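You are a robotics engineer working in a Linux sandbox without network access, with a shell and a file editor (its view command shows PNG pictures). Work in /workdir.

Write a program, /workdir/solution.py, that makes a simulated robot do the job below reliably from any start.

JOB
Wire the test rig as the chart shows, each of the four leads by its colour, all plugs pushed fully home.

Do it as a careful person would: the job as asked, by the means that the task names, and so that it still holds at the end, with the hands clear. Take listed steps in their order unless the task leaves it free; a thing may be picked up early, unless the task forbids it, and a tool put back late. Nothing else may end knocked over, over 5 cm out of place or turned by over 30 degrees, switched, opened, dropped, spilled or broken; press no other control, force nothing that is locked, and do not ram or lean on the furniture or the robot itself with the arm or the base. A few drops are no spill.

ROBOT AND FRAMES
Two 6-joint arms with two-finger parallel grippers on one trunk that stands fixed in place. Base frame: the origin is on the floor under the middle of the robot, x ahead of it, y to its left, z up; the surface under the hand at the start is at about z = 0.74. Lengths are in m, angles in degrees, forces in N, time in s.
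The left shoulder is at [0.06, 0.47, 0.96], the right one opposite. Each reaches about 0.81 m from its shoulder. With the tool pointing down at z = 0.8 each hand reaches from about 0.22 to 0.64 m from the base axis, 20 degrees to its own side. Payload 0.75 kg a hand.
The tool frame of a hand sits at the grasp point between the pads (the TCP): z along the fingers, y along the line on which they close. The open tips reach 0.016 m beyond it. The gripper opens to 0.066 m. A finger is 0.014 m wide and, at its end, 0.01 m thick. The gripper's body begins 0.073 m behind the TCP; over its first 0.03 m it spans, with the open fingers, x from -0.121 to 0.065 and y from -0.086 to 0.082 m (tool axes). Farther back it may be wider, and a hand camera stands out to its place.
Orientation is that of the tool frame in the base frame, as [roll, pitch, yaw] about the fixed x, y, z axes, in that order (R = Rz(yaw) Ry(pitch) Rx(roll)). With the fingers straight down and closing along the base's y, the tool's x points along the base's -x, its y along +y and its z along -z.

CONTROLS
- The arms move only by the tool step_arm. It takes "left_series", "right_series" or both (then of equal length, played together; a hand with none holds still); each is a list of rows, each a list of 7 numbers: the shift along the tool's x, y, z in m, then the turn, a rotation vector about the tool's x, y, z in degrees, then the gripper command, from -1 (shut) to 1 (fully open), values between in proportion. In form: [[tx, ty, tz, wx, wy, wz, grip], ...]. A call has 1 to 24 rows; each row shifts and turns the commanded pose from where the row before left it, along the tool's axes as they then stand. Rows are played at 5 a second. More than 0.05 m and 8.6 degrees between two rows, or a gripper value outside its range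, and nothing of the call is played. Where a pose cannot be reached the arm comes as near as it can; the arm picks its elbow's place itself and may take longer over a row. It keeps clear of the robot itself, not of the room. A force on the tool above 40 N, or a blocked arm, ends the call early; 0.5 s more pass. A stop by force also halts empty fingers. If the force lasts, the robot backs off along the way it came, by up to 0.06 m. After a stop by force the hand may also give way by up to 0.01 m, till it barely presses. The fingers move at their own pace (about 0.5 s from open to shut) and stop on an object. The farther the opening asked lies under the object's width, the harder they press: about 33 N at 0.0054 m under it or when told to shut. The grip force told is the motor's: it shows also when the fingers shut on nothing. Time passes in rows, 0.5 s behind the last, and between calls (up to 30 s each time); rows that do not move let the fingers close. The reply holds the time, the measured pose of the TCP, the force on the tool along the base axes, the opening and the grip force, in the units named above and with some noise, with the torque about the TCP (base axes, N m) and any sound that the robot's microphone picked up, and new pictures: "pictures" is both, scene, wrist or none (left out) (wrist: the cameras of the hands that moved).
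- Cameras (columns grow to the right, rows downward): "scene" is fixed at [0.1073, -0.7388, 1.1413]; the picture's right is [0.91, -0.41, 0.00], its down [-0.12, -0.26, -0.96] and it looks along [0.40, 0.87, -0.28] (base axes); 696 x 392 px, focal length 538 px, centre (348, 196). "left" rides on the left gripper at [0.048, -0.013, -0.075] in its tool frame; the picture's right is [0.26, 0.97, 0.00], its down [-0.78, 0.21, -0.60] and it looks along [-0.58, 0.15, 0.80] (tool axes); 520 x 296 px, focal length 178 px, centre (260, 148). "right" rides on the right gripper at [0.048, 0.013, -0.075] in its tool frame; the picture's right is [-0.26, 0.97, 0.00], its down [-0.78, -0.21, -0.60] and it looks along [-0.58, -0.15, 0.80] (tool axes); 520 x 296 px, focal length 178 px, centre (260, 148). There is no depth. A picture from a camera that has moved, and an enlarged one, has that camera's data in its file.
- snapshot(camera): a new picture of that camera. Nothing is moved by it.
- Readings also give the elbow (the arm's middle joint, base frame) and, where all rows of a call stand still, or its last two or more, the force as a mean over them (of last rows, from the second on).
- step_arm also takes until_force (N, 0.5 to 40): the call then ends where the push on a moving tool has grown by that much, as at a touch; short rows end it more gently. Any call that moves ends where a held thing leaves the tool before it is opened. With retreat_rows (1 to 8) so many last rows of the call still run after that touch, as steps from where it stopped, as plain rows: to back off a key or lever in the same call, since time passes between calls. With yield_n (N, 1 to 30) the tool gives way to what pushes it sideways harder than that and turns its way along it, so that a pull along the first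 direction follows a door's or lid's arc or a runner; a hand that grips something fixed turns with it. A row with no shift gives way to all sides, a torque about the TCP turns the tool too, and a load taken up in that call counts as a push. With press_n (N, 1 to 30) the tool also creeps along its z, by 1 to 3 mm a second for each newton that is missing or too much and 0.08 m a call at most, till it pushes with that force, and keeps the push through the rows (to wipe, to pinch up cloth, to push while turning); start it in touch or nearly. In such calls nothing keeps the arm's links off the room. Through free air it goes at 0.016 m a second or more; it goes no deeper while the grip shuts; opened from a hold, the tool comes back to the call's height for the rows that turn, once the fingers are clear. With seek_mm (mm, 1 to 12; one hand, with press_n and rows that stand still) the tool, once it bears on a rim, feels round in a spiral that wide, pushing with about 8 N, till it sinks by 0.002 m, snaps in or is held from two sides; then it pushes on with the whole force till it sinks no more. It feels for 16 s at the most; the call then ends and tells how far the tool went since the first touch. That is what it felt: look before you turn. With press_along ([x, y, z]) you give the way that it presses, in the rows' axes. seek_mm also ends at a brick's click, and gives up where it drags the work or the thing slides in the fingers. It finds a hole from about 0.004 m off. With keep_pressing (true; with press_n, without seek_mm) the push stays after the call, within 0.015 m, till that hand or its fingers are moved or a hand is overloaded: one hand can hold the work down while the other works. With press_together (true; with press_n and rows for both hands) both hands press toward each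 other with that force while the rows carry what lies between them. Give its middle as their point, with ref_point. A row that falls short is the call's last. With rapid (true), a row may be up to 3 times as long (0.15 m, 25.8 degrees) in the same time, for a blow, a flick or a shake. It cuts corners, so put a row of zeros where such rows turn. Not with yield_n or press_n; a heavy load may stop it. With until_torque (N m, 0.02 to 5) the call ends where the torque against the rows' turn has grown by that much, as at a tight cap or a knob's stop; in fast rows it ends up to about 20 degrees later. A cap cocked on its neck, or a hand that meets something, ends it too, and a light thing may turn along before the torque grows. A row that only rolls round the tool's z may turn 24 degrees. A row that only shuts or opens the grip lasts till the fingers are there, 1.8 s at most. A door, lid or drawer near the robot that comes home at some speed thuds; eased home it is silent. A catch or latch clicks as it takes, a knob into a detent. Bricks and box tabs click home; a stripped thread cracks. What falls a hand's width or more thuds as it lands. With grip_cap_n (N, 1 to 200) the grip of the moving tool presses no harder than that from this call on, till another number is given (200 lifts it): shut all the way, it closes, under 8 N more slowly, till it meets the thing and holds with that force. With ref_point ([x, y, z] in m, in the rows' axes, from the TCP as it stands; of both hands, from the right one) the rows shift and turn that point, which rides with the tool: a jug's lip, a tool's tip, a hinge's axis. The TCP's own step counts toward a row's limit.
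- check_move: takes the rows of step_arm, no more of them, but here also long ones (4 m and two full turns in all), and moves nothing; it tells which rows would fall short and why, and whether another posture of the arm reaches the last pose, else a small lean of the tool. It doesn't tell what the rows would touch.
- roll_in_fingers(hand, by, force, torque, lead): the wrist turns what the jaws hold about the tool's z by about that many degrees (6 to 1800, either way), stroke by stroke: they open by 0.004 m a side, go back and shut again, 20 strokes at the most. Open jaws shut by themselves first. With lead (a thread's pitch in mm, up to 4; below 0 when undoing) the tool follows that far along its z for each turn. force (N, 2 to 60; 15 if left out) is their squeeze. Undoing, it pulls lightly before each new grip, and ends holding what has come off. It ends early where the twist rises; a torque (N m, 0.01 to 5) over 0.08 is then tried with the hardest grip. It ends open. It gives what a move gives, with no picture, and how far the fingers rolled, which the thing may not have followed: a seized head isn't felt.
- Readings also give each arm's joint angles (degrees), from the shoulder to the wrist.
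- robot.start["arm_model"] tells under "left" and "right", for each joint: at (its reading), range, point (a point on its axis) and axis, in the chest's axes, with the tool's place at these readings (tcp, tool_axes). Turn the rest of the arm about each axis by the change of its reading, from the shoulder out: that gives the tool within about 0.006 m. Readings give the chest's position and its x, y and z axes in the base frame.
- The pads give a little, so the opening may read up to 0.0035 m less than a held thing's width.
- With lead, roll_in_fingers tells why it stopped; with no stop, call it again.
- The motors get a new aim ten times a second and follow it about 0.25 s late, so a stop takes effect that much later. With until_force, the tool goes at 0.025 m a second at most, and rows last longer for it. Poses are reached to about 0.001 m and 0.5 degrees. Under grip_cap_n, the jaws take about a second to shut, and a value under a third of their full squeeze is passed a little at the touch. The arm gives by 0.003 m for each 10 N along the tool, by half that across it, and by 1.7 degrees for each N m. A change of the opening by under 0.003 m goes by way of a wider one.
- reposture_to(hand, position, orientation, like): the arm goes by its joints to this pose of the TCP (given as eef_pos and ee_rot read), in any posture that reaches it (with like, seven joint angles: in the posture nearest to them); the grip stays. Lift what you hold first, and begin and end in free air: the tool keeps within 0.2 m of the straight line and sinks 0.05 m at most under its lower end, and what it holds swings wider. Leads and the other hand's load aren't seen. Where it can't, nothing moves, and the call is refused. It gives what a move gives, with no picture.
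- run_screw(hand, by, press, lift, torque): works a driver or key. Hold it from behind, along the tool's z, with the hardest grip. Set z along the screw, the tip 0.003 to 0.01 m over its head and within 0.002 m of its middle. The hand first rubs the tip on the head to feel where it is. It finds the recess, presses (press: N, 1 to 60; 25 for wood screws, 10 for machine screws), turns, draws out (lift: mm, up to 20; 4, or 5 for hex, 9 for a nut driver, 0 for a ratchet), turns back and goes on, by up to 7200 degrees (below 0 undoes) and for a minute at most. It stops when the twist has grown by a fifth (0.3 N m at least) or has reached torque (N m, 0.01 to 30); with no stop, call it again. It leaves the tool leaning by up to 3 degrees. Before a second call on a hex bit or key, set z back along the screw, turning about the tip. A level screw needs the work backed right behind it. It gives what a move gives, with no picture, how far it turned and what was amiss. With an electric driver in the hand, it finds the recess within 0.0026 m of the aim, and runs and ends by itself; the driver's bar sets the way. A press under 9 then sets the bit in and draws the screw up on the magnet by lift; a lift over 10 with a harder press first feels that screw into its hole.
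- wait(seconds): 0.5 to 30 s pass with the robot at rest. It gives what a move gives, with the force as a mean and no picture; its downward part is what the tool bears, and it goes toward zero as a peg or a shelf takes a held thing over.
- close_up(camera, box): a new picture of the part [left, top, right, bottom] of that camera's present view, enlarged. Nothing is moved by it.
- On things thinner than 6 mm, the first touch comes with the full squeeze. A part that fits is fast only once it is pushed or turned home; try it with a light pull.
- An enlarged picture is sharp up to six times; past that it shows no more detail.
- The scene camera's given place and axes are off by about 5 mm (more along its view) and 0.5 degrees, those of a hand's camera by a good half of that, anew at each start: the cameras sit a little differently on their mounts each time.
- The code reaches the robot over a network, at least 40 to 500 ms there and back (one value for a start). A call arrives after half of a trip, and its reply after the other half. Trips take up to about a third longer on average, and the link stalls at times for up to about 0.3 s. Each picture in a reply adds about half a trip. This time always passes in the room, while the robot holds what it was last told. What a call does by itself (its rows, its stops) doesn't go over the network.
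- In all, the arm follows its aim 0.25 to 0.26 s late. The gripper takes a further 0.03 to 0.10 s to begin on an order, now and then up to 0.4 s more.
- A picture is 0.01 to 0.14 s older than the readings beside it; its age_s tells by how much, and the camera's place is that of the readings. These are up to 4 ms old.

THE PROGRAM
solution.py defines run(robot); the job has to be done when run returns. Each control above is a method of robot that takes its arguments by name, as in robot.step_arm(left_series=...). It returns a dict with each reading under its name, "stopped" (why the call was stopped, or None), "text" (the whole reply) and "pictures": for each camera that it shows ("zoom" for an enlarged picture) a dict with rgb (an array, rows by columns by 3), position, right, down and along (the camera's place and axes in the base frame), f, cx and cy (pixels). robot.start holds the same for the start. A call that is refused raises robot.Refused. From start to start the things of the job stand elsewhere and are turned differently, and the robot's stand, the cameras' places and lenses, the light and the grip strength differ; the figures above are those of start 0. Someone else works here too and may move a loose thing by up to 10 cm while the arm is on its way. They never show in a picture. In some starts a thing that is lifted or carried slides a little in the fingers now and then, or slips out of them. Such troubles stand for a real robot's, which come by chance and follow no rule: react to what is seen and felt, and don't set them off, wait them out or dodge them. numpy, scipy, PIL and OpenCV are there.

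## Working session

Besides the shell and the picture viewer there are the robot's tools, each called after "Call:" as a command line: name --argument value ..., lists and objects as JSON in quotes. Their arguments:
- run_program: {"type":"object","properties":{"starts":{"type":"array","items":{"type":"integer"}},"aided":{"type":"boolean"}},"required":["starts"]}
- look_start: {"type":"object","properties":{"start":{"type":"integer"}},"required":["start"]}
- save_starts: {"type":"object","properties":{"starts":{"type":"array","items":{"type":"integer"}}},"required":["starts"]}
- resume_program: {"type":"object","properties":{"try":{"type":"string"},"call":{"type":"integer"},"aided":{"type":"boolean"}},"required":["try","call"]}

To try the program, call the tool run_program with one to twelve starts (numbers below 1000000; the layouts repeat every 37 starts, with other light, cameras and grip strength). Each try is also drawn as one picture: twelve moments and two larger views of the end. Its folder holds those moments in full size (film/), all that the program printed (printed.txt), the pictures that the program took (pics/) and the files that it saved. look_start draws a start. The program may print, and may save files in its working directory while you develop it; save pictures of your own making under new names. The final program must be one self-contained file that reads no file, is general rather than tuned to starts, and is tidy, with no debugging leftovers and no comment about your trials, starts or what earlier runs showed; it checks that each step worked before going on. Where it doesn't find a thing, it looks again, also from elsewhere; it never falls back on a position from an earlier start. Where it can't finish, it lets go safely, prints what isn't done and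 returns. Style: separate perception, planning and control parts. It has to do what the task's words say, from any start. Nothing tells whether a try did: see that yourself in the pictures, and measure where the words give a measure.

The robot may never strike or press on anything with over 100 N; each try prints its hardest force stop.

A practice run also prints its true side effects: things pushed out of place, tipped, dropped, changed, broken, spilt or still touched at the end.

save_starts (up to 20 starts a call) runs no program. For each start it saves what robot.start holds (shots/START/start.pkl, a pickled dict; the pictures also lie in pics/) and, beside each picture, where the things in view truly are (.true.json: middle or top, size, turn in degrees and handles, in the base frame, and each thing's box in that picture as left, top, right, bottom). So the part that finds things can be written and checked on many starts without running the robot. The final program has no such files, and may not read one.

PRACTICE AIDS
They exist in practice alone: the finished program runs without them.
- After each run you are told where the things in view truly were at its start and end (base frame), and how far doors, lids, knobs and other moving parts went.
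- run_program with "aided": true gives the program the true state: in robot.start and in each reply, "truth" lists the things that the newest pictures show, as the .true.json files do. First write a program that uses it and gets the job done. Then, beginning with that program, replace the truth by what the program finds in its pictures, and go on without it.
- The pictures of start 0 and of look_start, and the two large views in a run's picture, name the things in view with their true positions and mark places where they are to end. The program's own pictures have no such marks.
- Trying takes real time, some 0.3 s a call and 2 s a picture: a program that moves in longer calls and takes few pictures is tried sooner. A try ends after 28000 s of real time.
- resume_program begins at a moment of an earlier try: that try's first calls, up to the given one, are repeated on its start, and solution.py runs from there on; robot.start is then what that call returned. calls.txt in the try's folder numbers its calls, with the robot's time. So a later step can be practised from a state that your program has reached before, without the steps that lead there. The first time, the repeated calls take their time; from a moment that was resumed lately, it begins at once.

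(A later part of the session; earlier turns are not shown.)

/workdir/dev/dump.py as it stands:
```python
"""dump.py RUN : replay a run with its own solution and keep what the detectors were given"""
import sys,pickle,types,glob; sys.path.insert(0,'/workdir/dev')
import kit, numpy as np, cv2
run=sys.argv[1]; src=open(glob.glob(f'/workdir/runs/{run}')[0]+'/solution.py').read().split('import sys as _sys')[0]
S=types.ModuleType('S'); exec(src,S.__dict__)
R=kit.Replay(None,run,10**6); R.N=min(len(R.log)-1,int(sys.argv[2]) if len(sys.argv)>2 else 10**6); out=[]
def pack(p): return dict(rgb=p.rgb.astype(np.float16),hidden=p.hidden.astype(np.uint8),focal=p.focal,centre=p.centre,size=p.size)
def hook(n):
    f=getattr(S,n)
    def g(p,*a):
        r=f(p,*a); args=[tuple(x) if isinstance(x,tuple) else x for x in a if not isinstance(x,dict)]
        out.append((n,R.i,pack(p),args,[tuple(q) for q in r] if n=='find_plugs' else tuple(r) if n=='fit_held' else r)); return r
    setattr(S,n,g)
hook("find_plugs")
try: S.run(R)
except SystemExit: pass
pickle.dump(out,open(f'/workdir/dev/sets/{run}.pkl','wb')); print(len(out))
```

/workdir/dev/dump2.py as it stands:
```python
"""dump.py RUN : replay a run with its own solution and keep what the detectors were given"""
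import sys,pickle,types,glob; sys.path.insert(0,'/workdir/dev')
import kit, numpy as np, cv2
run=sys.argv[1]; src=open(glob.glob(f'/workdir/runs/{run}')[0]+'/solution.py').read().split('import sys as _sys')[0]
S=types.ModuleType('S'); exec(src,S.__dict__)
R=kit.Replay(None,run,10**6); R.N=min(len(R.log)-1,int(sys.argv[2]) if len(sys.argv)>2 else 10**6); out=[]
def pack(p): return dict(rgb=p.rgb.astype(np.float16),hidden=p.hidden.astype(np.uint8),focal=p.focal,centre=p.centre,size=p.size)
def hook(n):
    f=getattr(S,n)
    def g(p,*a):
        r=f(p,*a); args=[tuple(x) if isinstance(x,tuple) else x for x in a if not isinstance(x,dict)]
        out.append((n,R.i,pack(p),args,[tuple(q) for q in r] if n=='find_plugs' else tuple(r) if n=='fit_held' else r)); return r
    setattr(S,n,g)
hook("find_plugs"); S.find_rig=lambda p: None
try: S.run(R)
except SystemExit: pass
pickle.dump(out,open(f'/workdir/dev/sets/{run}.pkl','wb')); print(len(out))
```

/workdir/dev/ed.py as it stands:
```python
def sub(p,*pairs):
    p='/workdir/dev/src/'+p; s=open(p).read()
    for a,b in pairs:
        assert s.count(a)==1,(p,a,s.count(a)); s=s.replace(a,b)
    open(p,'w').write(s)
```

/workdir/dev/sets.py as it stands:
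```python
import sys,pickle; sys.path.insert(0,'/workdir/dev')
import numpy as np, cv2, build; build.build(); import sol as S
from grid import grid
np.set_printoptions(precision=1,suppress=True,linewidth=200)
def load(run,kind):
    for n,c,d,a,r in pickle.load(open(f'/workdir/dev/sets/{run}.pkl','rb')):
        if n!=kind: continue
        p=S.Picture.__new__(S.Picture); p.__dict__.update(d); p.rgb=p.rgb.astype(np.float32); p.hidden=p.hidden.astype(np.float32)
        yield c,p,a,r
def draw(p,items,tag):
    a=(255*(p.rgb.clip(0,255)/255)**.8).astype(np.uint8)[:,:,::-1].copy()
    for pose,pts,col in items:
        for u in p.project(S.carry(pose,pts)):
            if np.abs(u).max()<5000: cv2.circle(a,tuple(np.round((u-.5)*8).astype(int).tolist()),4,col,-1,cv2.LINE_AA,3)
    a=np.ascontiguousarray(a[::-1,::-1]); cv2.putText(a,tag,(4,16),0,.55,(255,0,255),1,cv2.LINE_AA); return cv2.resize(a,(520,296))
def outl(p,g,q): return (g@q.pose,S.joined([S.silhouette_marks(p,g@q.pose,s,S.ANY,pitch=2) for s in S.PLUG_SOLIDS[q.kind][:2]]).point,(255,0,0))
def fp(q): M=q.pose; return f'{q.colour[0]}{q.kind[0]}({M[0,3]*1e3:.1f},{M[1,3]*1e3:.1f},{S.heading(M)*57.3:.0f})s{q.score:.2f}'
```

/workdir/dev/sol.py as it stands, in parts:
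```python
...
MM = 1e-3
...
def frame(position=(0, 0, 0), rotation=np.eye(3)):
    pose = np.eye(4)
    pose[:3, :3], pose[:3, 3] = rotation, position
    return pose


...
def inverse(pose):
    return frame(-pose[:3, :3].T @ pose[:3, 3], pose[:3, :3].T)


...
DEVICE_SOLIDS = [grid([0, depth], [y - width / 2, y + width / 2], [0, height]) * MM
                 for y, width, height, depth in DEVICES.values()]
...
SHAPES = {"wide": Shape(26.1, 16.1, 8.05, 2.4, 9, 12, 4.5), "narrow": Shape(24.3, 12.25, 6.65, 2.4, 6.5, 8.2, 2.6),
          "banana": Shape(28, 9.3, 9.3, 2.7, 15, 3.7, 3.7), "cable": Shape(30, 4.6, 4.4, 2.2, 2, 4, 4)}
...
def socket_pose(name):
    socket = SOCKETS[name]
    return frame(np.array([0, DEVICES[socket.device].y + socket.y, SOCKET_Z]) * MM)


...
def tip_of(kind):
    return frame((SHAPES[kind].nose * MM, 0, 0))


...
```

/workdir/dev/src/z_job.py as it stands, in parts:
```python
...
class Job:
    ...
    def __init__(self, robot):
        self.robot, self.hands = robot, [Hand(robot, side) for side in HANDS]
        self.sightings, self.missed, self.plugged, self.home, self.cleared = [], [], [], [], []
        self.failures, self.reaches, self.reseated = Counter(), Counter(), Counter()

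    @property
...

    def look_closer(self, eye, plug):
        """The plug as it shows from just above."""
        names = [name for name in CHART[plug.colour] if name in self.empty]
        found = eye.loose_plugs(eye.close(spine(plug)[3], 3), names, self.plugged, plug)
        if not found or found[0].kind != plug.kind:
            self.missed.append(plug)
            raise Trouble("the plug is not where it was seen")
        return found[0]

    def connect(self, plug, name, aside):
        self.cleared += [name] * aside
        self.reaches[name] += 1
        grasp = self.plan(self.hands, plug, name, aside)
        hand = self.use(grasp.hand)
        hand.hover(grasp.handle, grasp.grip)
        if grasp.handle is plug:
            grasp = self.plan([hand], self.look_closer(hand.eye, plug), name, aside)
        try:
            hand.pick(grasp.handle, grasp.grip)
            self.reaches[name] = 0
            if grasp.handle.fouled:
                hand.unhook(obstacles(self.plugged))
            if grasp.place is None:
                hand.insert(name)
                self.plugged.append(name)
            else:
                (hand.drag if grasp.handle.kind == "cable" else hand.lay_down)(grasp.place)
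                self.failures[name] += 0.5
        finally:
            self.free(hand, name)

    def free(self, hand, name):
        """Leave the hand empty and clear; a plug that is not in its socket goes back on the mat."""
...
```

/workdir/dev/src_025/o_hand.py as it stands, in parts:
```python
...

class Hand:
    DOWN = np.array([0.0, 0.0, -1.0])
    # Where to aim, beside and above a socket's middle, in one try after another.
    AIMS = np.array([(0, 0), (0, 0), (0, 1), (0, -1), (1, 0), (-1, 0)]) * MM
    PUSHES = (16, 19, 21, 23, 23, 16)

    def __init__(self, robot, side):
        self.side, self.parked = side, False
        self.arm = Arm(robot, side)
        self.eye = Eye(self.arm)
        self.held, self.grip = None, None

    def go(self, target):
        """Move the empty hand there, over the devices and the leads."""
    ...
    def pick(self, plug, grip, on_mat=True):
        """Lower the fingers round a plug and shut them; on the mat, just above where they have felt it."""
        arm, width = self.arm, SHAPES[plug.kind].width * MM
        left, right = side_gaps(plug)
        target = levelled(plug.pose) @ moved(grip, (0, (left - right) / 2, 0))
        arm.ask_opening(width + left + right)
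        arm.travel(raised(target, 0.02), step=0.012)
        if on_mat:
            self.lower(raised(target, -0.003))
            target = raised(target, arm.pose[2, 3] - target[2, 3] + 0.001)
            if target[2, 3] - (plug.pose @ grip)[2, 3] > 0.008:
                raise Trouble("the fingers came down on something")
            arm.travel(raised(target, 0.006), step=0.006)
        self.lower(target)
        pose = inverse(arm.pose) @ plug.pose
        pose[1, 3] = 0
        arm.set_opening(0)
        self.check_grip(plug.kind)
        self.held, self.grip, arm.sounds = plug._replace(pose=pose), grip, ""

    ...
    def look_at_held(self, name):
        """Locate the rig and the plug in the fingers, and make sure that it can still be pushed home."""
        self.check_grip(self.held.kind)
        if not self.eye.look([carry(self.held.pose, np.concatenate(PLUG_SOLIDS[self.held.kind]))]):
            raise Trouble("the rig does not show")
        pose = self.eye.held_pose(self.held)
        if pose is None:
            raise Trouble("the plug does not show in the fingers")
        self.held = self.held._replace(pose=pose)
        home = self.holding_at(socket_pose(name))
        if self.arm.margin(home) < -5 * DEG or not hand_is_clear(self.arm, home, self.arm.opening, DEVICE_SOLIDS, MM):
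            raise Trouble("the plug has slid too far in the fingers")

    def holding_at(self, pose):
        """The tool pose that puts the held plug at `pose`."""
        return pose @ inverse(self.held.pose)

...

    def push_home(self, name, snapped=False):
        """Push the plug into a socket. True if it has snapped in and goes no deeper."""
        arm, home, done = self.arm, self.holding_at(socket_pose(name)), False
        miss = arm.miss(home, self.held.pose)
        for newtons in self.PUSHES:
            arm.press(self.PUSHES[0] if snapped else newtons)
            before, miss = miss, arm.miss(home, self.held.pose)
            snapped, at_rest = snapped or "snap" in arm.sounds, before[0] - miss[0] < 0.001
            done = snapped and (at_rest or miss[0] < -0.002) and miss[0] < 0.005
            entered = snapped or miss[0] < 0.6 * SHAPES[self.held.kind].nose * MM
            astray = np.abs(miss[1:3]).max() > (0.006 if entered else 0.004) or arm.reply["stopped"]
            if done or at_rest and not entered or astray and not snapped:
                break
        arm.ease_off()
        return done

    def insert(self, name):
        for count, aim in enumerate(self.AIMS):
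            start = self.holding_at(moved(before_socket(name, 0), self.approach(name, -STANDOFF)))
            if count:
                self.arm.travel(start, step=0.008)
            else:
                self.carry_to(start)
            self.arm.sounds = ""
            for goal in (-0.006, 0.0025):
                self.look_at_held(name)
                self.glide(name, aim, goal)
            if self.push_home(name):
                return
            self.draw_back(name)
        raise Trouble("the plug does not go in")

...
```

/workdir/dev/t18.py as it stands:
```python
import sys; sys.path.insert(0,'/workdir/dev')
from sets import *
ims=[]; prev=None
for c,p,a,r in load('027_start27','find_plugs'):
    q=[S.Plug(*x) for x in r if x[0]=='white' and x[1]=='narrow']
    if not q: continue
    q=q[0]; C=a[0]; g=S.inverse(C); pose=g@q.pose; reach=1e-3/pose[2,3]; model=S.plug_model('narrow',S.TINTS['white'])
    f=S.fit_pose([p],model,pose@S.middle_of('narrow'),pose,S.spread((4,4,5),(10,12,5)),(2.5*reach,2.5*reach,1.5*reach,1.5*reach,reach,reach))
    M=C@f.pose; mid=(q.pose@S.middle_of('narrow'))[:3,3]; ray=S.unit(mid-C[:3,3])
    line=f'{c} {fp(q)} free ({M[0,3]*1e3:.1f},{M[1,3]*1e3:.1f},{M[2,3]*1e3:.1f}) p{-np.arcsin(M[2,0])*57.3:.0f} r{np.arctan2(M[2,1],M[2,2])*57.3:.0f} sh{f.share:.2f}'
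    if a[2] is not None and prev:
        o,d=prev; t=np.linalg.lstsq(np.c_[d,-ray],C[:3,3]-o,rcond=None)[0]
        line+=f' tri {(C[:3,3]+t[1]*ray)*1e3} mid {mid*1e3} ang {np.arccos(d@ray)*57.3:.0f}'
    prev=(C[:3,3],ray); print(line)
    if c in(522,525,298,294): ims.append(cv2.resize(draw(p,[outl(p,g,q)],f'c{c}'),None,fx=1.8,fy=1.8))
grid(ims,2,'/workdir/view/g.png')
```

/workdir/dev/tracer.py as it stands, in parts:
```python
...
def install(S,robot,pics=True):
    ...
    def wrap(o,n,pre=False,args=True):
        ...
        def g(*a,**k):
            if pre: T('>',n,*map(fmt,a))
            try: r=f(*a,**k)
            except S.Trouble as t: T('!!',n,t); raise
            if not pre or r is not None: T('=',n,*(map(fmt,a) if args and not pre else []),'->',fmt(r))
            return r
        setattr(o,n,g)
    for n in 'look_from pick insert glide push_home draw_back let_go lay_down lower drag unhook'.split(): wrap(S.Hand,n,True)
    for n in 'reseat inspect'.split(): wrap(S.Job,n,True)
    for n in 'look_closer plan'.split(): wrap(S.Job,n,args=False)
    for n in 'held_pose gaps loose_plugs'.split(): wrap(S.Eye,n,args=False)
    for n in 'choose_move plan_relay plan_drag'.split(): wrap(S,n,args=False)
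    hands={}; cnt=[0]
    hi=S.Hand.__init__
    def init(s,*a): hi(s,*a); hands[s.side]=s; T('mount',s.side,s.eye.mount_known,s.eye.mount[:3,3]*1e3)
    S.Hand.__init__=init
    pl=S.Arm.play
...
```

```bash
cd /workdir/dev; sed -i 's/\[tuple(q) for q in r\] if n/[tuple(q)[:5] for q in r] if n/; s/args=\[tuple(x) if isinstance(x,tuple)/args=[tuple(x)[:5] if isinstance(x,tuple)/' dump.py dump2.py; python dump2.py 027_start27 2>&1 | tail -3; sed -i 's/a\[2\] is not None/len(a)>2 and a[2] is not None/' t18.py; python t18.py
```

```text
METER IN: the left arm was stopped: stopped in row 11 (left hand): the held thing left the tool; the commanded pose is now the measured one
Not done: METER IN
40
9 wn(-79.3,-14.1,-29)s0.71 free (-79.4,-14.2,3.0) p3 r-2 sh0.59
12 wn(-112.1,-68.0,-29)s0.99 free (-111.7,-68.0,2.1) p3 r0 sh0.98
15 wn(-111.4,-67.2,-30)s0.99 free (-111.0,-66.7,2.6) p0 r-1 sh0.97
72 wn(-112.2,-67.8,-30)s1.00 free (-112.9,-67.4,4.3) p1 r-1 sh1.00 tri [-122.8  -61.6    3.7] mid [-122.7  -61.6    3.5] ang 45
125 wn(-62.5,-136.3,-9)s0.99 free (-61.7,-136.6,2.2) p2 r2 sh1.00
165 wn(-67.8,-147.0,-26)s0.99 free (-67.5,-146.9,2.7) p1 r2 sh1.00
294 wn(-67.3,-142.3,-20)s0.98 free (-67.7,-142.9,4.2) p-1 r7 sh0.98
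298 wn(-65.6,-149.1,-29)s0.90 free (-69.0,-147.6,7.4) p0 r3 sh0.85 tri [ -82.2 -141.2    9.2] mid [ -76.3 -143.2    3.5] ang 41
325 wn(-78.2,-147.8,-36)s1.00 free (-78.7,-147.3,3.2) p3 r1 sh1.00
328 wn(-78.2,-149.7,-39)s0.97 free (-79.4,-148.9,5.2) p5 r1 sh0.94 tri [ -90.1 -140.5    7.3] mid [ -87.6 -142.     3.6] ang 18
358 wn(-77.4,-145.5,-35)s0.99 free (-77.3,-145.1,2.1) p5 r3 sh1.00
471 wn(-77.3,-147.5,-38)s0.97 free (-78.6,-146.6,5.0) p5 r1 sh0.92 tri [ -89.5 -138.6    7.1] mid [ -86.9 -140.     3.6] ang 19
487 wn(-64.9,-156.5,-37)s1.00 free (-64.8,-156.4,2.9) p2 r3 sh1.00
490 wn(-64.6,-158.9,-40)s0.97 free (-66.2,-157.9,5.7) p1 r-0 sh0.91 tri [ -77.2 -149.     8.5] mid [ -74.  -151.1    3.6] ang 17
522 wn(-80.7,-143.6,-36)s0.99 free (-80.9,-143.4,3.3) p3 r1 sh1.00
525 wn(-80.5,-145.9,-39)s0.97 free (-81.8,-145.0,5.6) p6 r1 sh0.95 tri [ -92.8 -136.7    7.7] mid [ -90.  -138.3    3.7] ang 20
556 wn(-75.0,-143.4,-33)s0.99 free (-74.8,-143.2,2.3) p4 r3 sh0.99
559 wn(-73.9,-146.2,-36)s0.95 free (-76.1,-144.6,5.4) p5 r0 sh0.93 tri [ -88.2 -136.7    9.7] mid [ -83.6 -139.     3.5] ang 16
589 wn(-80.0,-144.8,-36)s0.99 free (-80.0,-144.4,2.7) p4 r4 sh1.00
592 wn(-78.9,-147.5,-38)s0.95 free (-80.9,-146.0,5.1) p5 r1 sh0.91 tri [ -92.2 -137.6    9. ] mid [ -88.4 -139.9    3.6] ang 19
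624 wn(-79.6,-145.1,-35)s0.98 free (-79.5,-145.1,2.7) p4 r4 sh1.00
627 wn(-79.5,-147.4,-38)s0.97 free (-81.5,-146.2,6.1) p2 r1 sh0.92 tri [ -92.4 -138.1    8.3] mid [ -89.1 -139.9    3.6] ang 17
657 wn(-75.6,-144.1,-33)s1.00 free (-75.5,-143.7,2.0) p4 r3 sh1.00
660 wn(-74.8,-146.6,-36)s0.95 free (-76.8,-145.3,5.0) p6 r1 sh0.93 tri [ -88.3 -137.5    8.9] mid [ -84.6 -139.5    3.6] ang 17
```

```bash
cd /workdir; awk '{n=substr($1,2)+0} (n>=292&&n<=298)||(n>=520&&n<=525)' runs/027_start27/trace.txt | cut -c1-200; python - <<'EOF'
import glob,cv2,numpy as np,os
d='/workdir/runs/027_start27/ov/'
names=[f for f in sorted(os.listdir(d)) if f[:4] in ('0293','0294','0297','0298','0521','0522','0524','0525')]
print(names)
ims=[cv2.resize(cv2.imread(d+f),(780,444)) for f in names][:10]
while len(ims)%2: ims.append(ims[0]*0)
cv2.imwrite('/workdir/view/g.png',np.vstack([np.hstack(ims[i:i+2]) for i in range(0,len(ims),2)]))
EOF
```

```text
c292    r 7 tcp(-188.8,-286.8,201.1 y15 p-19.8 r-5) lead [-3.9  0.5  8.1] F [ 3.4  4.2 -0.1] o66.0 q-17/57  
c293    r 1 tcp(-189.8,-287.0,201.3 y15 p-19.7 r-5) lead [-2.2 -0.3  7.7] F [ 3.4  5.6 -0.3] o66.0 q-17/57  
c293    loc 0.89 116 [ 0.2 -0.  -0.3  0.4 -0.2 -0.3]
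c293 = look_from -> True
c294 = loose_plugs -> [wn(-67.3,-142.3,3.4 y-20 p-0.0 r1) s0.98 room20/12]
c294 = choose_move -> [wn(-67.3,-142.3,3.4 y-20 p-0.0 r1) s0.98 room20/12, METER IN, False]
c294 = plan -> grasp left lean40 back19 ease8
c295    r 10 tcp(-232.0,-598.4,261.9 y4 p-0.7 r1) lead [2.8 1.1 5.9] F [ 1.4 -0.1 -3.5] o66.0 q4/75  
c296    l 14 tcp(-98.6,-123.6,76.9 y-20 p-38.5 r1) lead [-0.9 -7.   4.3] F [-2.5  4.1  1.4] o31.8 q-51/31  
c297    l 1 tcp(-99.2,-124.9,76.6 y-20 p-38.6 r1) lead [-1.8 -0.2 -4.4] F [-3.8  4.   2.3] o31.8 q-51/30  
c297    loc 0.85 355 [ 0.5  0.   1.4 -0.2  0.7 -0.3]
c298 = loose_plugs -> [wn(-65.6,-149.1,3.5 y-29 p0.0 r1) s0.90 room20/20]
c298 = look_closer -> wn(-65.6,-149.1,3.5 y-29 p0.0 r1) s0.90 room20/20
c298 = plan -> grasp left lean35 back19 ease9
c298 > pick left wn(-65.6,-149.1,3.5 y-29 p0.0 r1) s0.90 room20/20 (-19.0,0.0,13.8 y180 p35.0 r180)
c520    l 4 tcp(-189.0,-150.7,202.0 y-15 p-19.8 r5) lead [-2.1 -1.2 14.3] F [ 0.9 -1.3 -2.3] o66.0 q-23/73  
c521    l 1 tcp(-189.5,-151.0,203.7 y-15 p-19.7 r5) lead [-1.  -1.4 13.6] F [ 1.7 -3.8 -2. ] o66.0 q-22/73  
c521    loc 0.75 462 [ 0.6  0.8  0.6 -0.4 -0.1  0.1]
c521 = look_from -> True
c522 = loose_plugs -> [wn(-80.7,-143.6,3.4 y-36 p-0.0 r0) s0.99 room20/20]
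c522 = choose_move -> [wn(-80.7,-143.6,3.4 y-36 p-0.0 r0) s0.99 room20/20, METER IN, False]
c522 = plan -> grasp left lean30 back19 ease8
c523    l 6 tcp(-107.3,-125.0,89.8 y-36 p-29.6 r-0) lead [  0.3   3.3 -12.6] F [ 0.6 -1.5  2.7] o32.0 q-18/31  
c524    l 1 tcp(-107.1,-125.3,89.9 y-36 p-29.7 r-0) lead [ -0.6   4.1 -11.6] F [0.1 0.  2.7] o32.0 q-18/31  
c524    loc 0.76 219 [ 0.8 -0.1  1.1 -0.   0.7 -0.1]
c525 = loose_plugs -> [wn(-80.5,-145.9,3.7 y-39 p-0.2 r-0) s0.97 room20/20]
c525 = look_closer -> wn(-80.5,-145.9,3.7 y-39 p-0.2 r-0) s0.97 room20/20
c525 = plan -> grasp left lean30 back19 ease9
c525 > pick left wn(-80.5,-145.9,3.7 y-39 p-0.2 r-0) s0.97 room20/20 (-19.0,0.0,14.0 y180 p30.0 r180)
['0293_061locate.jpg', '0294_062find.jpg', '0297_063locate.jpg', '0298_064find.jpg', '0521_105locate.jpg', '0522_106find.jpg', '0524_107locate.jpg', '0525_108find.jpg']
```

View /workdir/view/g.png

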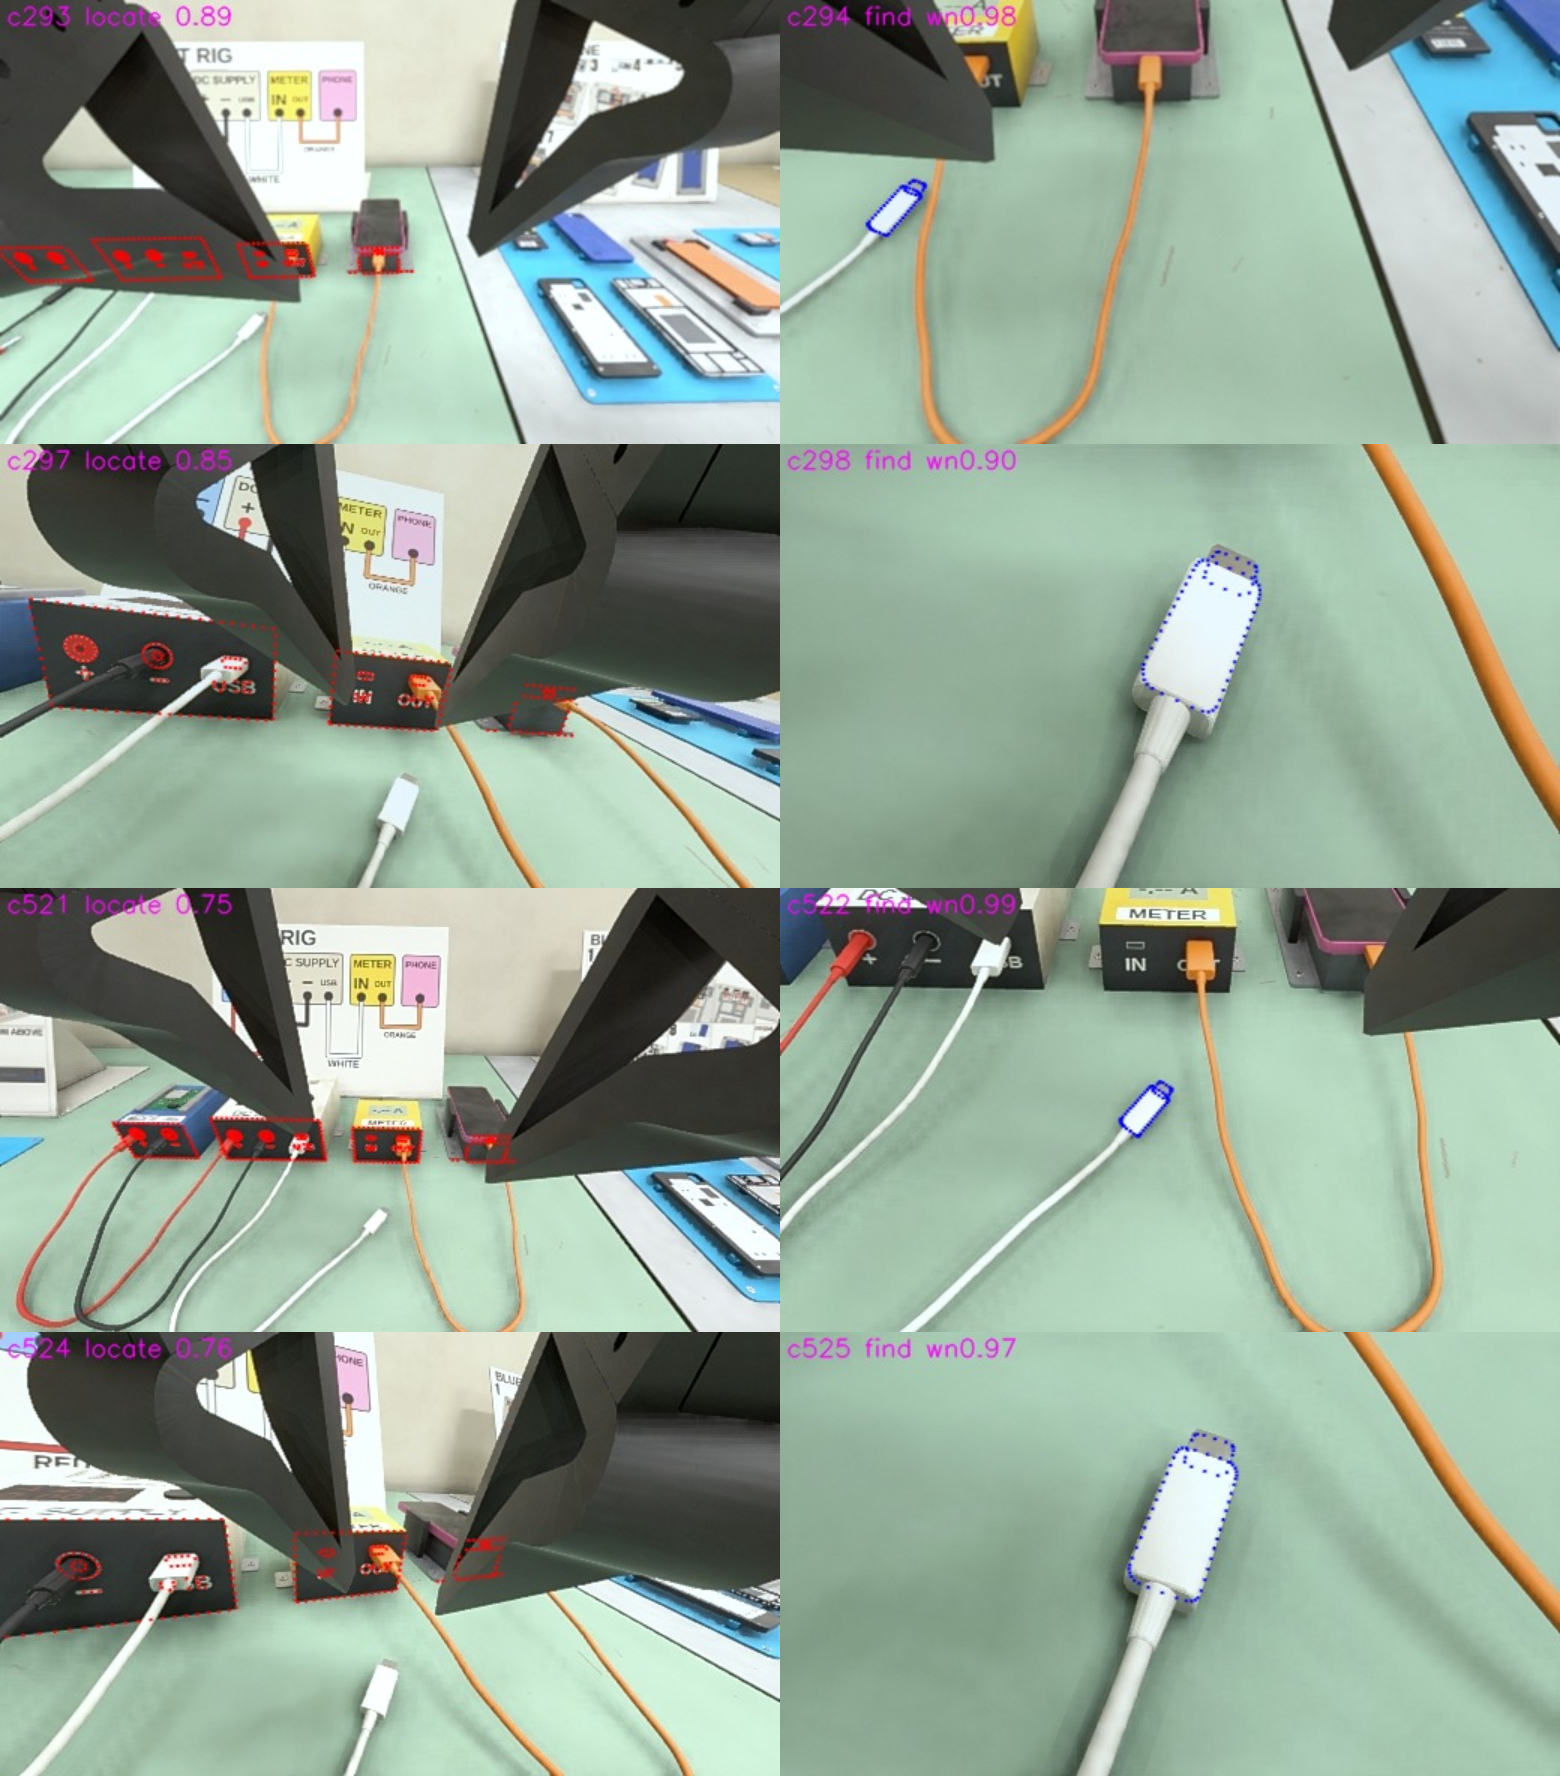

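```bash
cd /workdir/dev; cat > t19.py <<'EOF'
import re,glob,sys,numpy as np
SY={'BOOT JIG +':165,'BOOT JIG -':125,'DC SUPPLY +':44,'DC SUPPLY -':4,'DC SUPPLY USB':-40,'METER IN':-126,'METER OUT':-166,'PHONE PORT':-275}
G=[];P=[]
for d in sorted(sum((glob.glob(f'/workdir/runs/{r}_start*') for r in sys.argv[1:]),[])):
    first=False; tip=None
    for l in open(d+'/trace.txt'):
        m=re.search(r'> pick \w+ (\w\w).*\((-?[\d.]+),0.0,([\d.]+) y-?180 p(-?[\d.]+)',l)
        if m: kind=m[1]; back,h,lean=map(float,m.groups()[1:]); first=True
        m=re.search(r'held_pose -> \((\S+),(\S+),(\S+) y\S+ p(\S+)',l)
        if m and first:
            first=False; x,y,z,p=map(float,m.groups()); a=np.radians(-p)
            b=-(-x*np.cos(a)+z*np.sin(a)); hh=z*np.cos(a)+x*np.sin(a)
            cur=(d[-11:],l.split()[0],kind,round(b-back,1),round(hh-h,1),round(-p-lean,1)); G.append(cur)
        m=re.search(r'tip\((\S+),(\S+),(\S+) ',l)
        if m: tip=list(map(float,m.groups()))
        m=re.search(r'> push_home \w+ (.*?)( True| False)?$',l.strip())
        if m: st=(d[-11:],l.split()[0],kind,round(tip[0],1),round(tip[1]-SY[m[1]],1),round(tip[2]-40,1),cur[4])
        m=re.search(r'= push_home -> (\w+)',l)
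        if m: P.append(st+(m[1]=='True',))
A=np.array([g[3:] for g in G]); print(len(G),'shortfall,height,lean pct',np.percentile(A,[2,10,50,90,98],axis=0).T)
print([g for g in G if abs(g[3])>3.5 or abs(g[5])>6])
print(len(P),sum(p[-1] for p in P))
for p in P:
    if not p[-1] or max(abs(p[4]),abs(p[5]))>2.5: print(p)
EOF
python t19.py 024 025 027
```

```text
226 shortfall,height,lean pct [[-2.45 -1.85 -0.35  1.3   6.2 ]
 [-2.25 -0.85  0.3   1.5   2.8 ]
 [-6.7  -1.6   0.7   1.6   3.4 ]]
[('024_start15', 'c199', 'rb', np.float64(4.3), np.float64(1.7), -15.1), ('024_start15', 'c330', 'ow', np.float64(-8.5), np.float64(4.1), -6.5), ('024_start15', 'c400', 'wn', np.float64(-2.0), np.float64(-5.3), 14.5), ('/024_start6', 'c367', 'bb', np.float64(0.4), np.float64(-3.1), 8.8), ('025_start29', 'c253', 'ww', np.float64(-7.3), np.float64(-0.9), 0.4), ('025_start34', 'c194', 'wn', np.float64(5.1), np.float64(3.7), 2.0), ('025_start46', 'c254', 'ww', np.float64(8.6), np.float64(2.1), -0.7), ('025_start46', 'c377', 'ww', np.float64(0.9), np.float64(-3.6), 14.3), ('027_start27', 'c313', 'wn', np.float64(7.8), np.float64(-2.2), -9.5), ('027_start27', 'c345', 'wn', np.float64(5.6), np.float64(-1.8), -6.8), ('027_start27', 'c508', 'wn', np.float64(6.8), np.float64(-2.9), -7.8), ('027_start27', 'c543', 'wn', np.float64(5.9), np.float64(-1.5), -8.6), ('027_start27', 'c575', 'wn', np.float64(6.5), np.float64(-2.3), -6.6), ('027_start27', 'c611', 'wn', np.float64(7.6), np.float64(-1.0), -5.6), ('027_start27', 'c643', 'wn', np.float64(5.0), np.float64(-0.5), -5.5)]
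234 216
('/024_start1', 'c136', 'bb', 0.7, -0.5, -3.3, np.float64(0.7), False)
('/024_start1', 'c399', 'ww', 2.7, 0.5, -0.4, np.float64(-0.8), False)
('/024_start1', 'c424', 'ww', -2.4, 1.1, -1.2, np.float64(-0.8), False)
('/024_start1', 'c448', 'ww', -1.2, 1.2, -0.4, np.float64(-0.8), False)
('/024_start1', 'c474', 'ww', 0.0, 3.2, -6.2, np.float64(-0.8), False)
('024_start10', 'c381', 'on', 2.5, 0.6, -4.0, np.float64(1.7), False)
('024_start10', 'c405', 'on', 3.7, 0.7, -3.1, np.float64(1.7), False)
('024_start15', 'c343', 'ow', 2.9, 0.9, -2.3, np.float64(4.1), False)
('024_start20', 'c90', 'wn', 1.2, 1.8, -1.4, np.float64(0.4), False)
('024_start25', 'c368', 'bb', 0.2, -0.1, -3.1, np.float64(-0.3), False)
('/024_start3', 'c46', 'on', 0.5, 2.4, -3.3, np.float64(1.0), False)
('025_start27', 'c451', 'on', 15.8, 398.9, -1.5, np.float64(0.3), True)
('025_start31', 'c338', 'rb', 3.8, 0.2, -0.1, np.float64(-1.4), False)
('025_start33', 'c49', 'on', 1.0, 1.7, -5.6, np.float64(-0.7), False)
('025_start35', 'c140', 'on', 1.2, 0.2, -3.0, np.float64(0.3), False)
('025_start35', 'c164', 'on', 0.8, 2.8, -3.2, np.float64(0.3), False)
('025_start35', 'c409', 'rb', 3.1, -1.1, -1.4, np.float64(3.5), False)
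('025_start36', 'c42', 'on', 1.3, 0.2, -3.5, np.float64(1.4), True)
('025_start36', 'c307', 'wn', -0.0, 2.3, -4.6, np.float64(-1.0), False)
('027_start27', 'c105', 'wn', 3.4, -0.3, -6.7, np.float64(0.8), False)
```

```bash
cd /workdir/dev; cat > /tmp/e4.py <<'EOF'
import sys; sys.path.insert(0,'/workdir/dev')
from ed import sub
sub('o_hand.py',
('''class Hand:
    DOWN =''','''class Hand:
    """`held` is the plug in the fingers, with its pose on the tool, and `grip` the planned grip on it.

    `shortfall` tells how much nearer to its nose than planned the plug was first seen to be held.
    """
    DOWN ='''),
("        self.held, self.grip = None, None\n","        self.held, self.grip, self.shortfall = None, None, 0.0\n"),
('''        self.held = self.held._replace(pose=pose)
''','''        self.held = self.held._replace(pose=pose)
        self.shortfall = self.shortfall or inverse(pose)[0, 3] - self.grip[0, 3]
'''),
("self.arm.opening, DEVICE_SOLIDS, MM):","self.arm.opening, DEVICE_SOLIDS, 0):"),
('''        arm, width = self.arm, SHAPES[plug.kind].width * MM
        left, right''','''        arm, width, self.shortfall = self.arm, SHAPES[plug.kind].width * MM, 0.0
        left, right'''),
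('''    def push_home(self, name, snapped=False):
''','''    def in_line(self, name):
        miss = self.arm.miss(self.holding_at(socket_pose(name)), self.held.pose @ tip_of(self.held.kind))
        return np.abs(miss[1:3]).max() < 0.003

    def push_home(self, name, snapped=False):
'''),
("            if self.push_home(name):\n","            if self.in_line(name) and self.push_home(name):\n"))
sub('z_job.py',
("        self.failures, self.reaches, self.reseated = Counter(), Counter(), Counter()\n",
 "        self.failures, self.reaches, self.setbacks, self.reseated = Counter(), Counter(), Counter(), Counter()\n"),
('''    def look_closer(self, eye, plug):
        """The plug as it shows from just above."""
''','''    def look_closer(self, eye, plug, setback):
        """The plug as it shows from just above, set back by what earlier grips on it fell short."""
'''),
("        return found[0]\n","        return found[0]._replace(pose=found[0].pose @ frame((-setback, 0, 0)))\n"),
("self.look_closer(hand.eye, plug), name, aside)","self.look_closer(hand.eye, plug, self.setbacks[name]), name, aside)"),
('''        finally:
            self.free(hand, name)
''','''        finally:
            self.setbacks[name] = np.clip(self.setbacks[name] + hand.shortfall, 0, 0.006)
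            self.free(hand, name)
'''))
s=open('/workdir/dev/tracer.py').read()
s=s.replace("    for n in 'reseat inspect'","    wrap(S.Hand,'in_line',args=False)\n    for n in 'reseat inspect'")
open('/workdir/dev/tracer.py','w').write(s)
EOF
python /tmp/e4.py; python mk.py; cp -r src src_029
```

```text
(no output)
```

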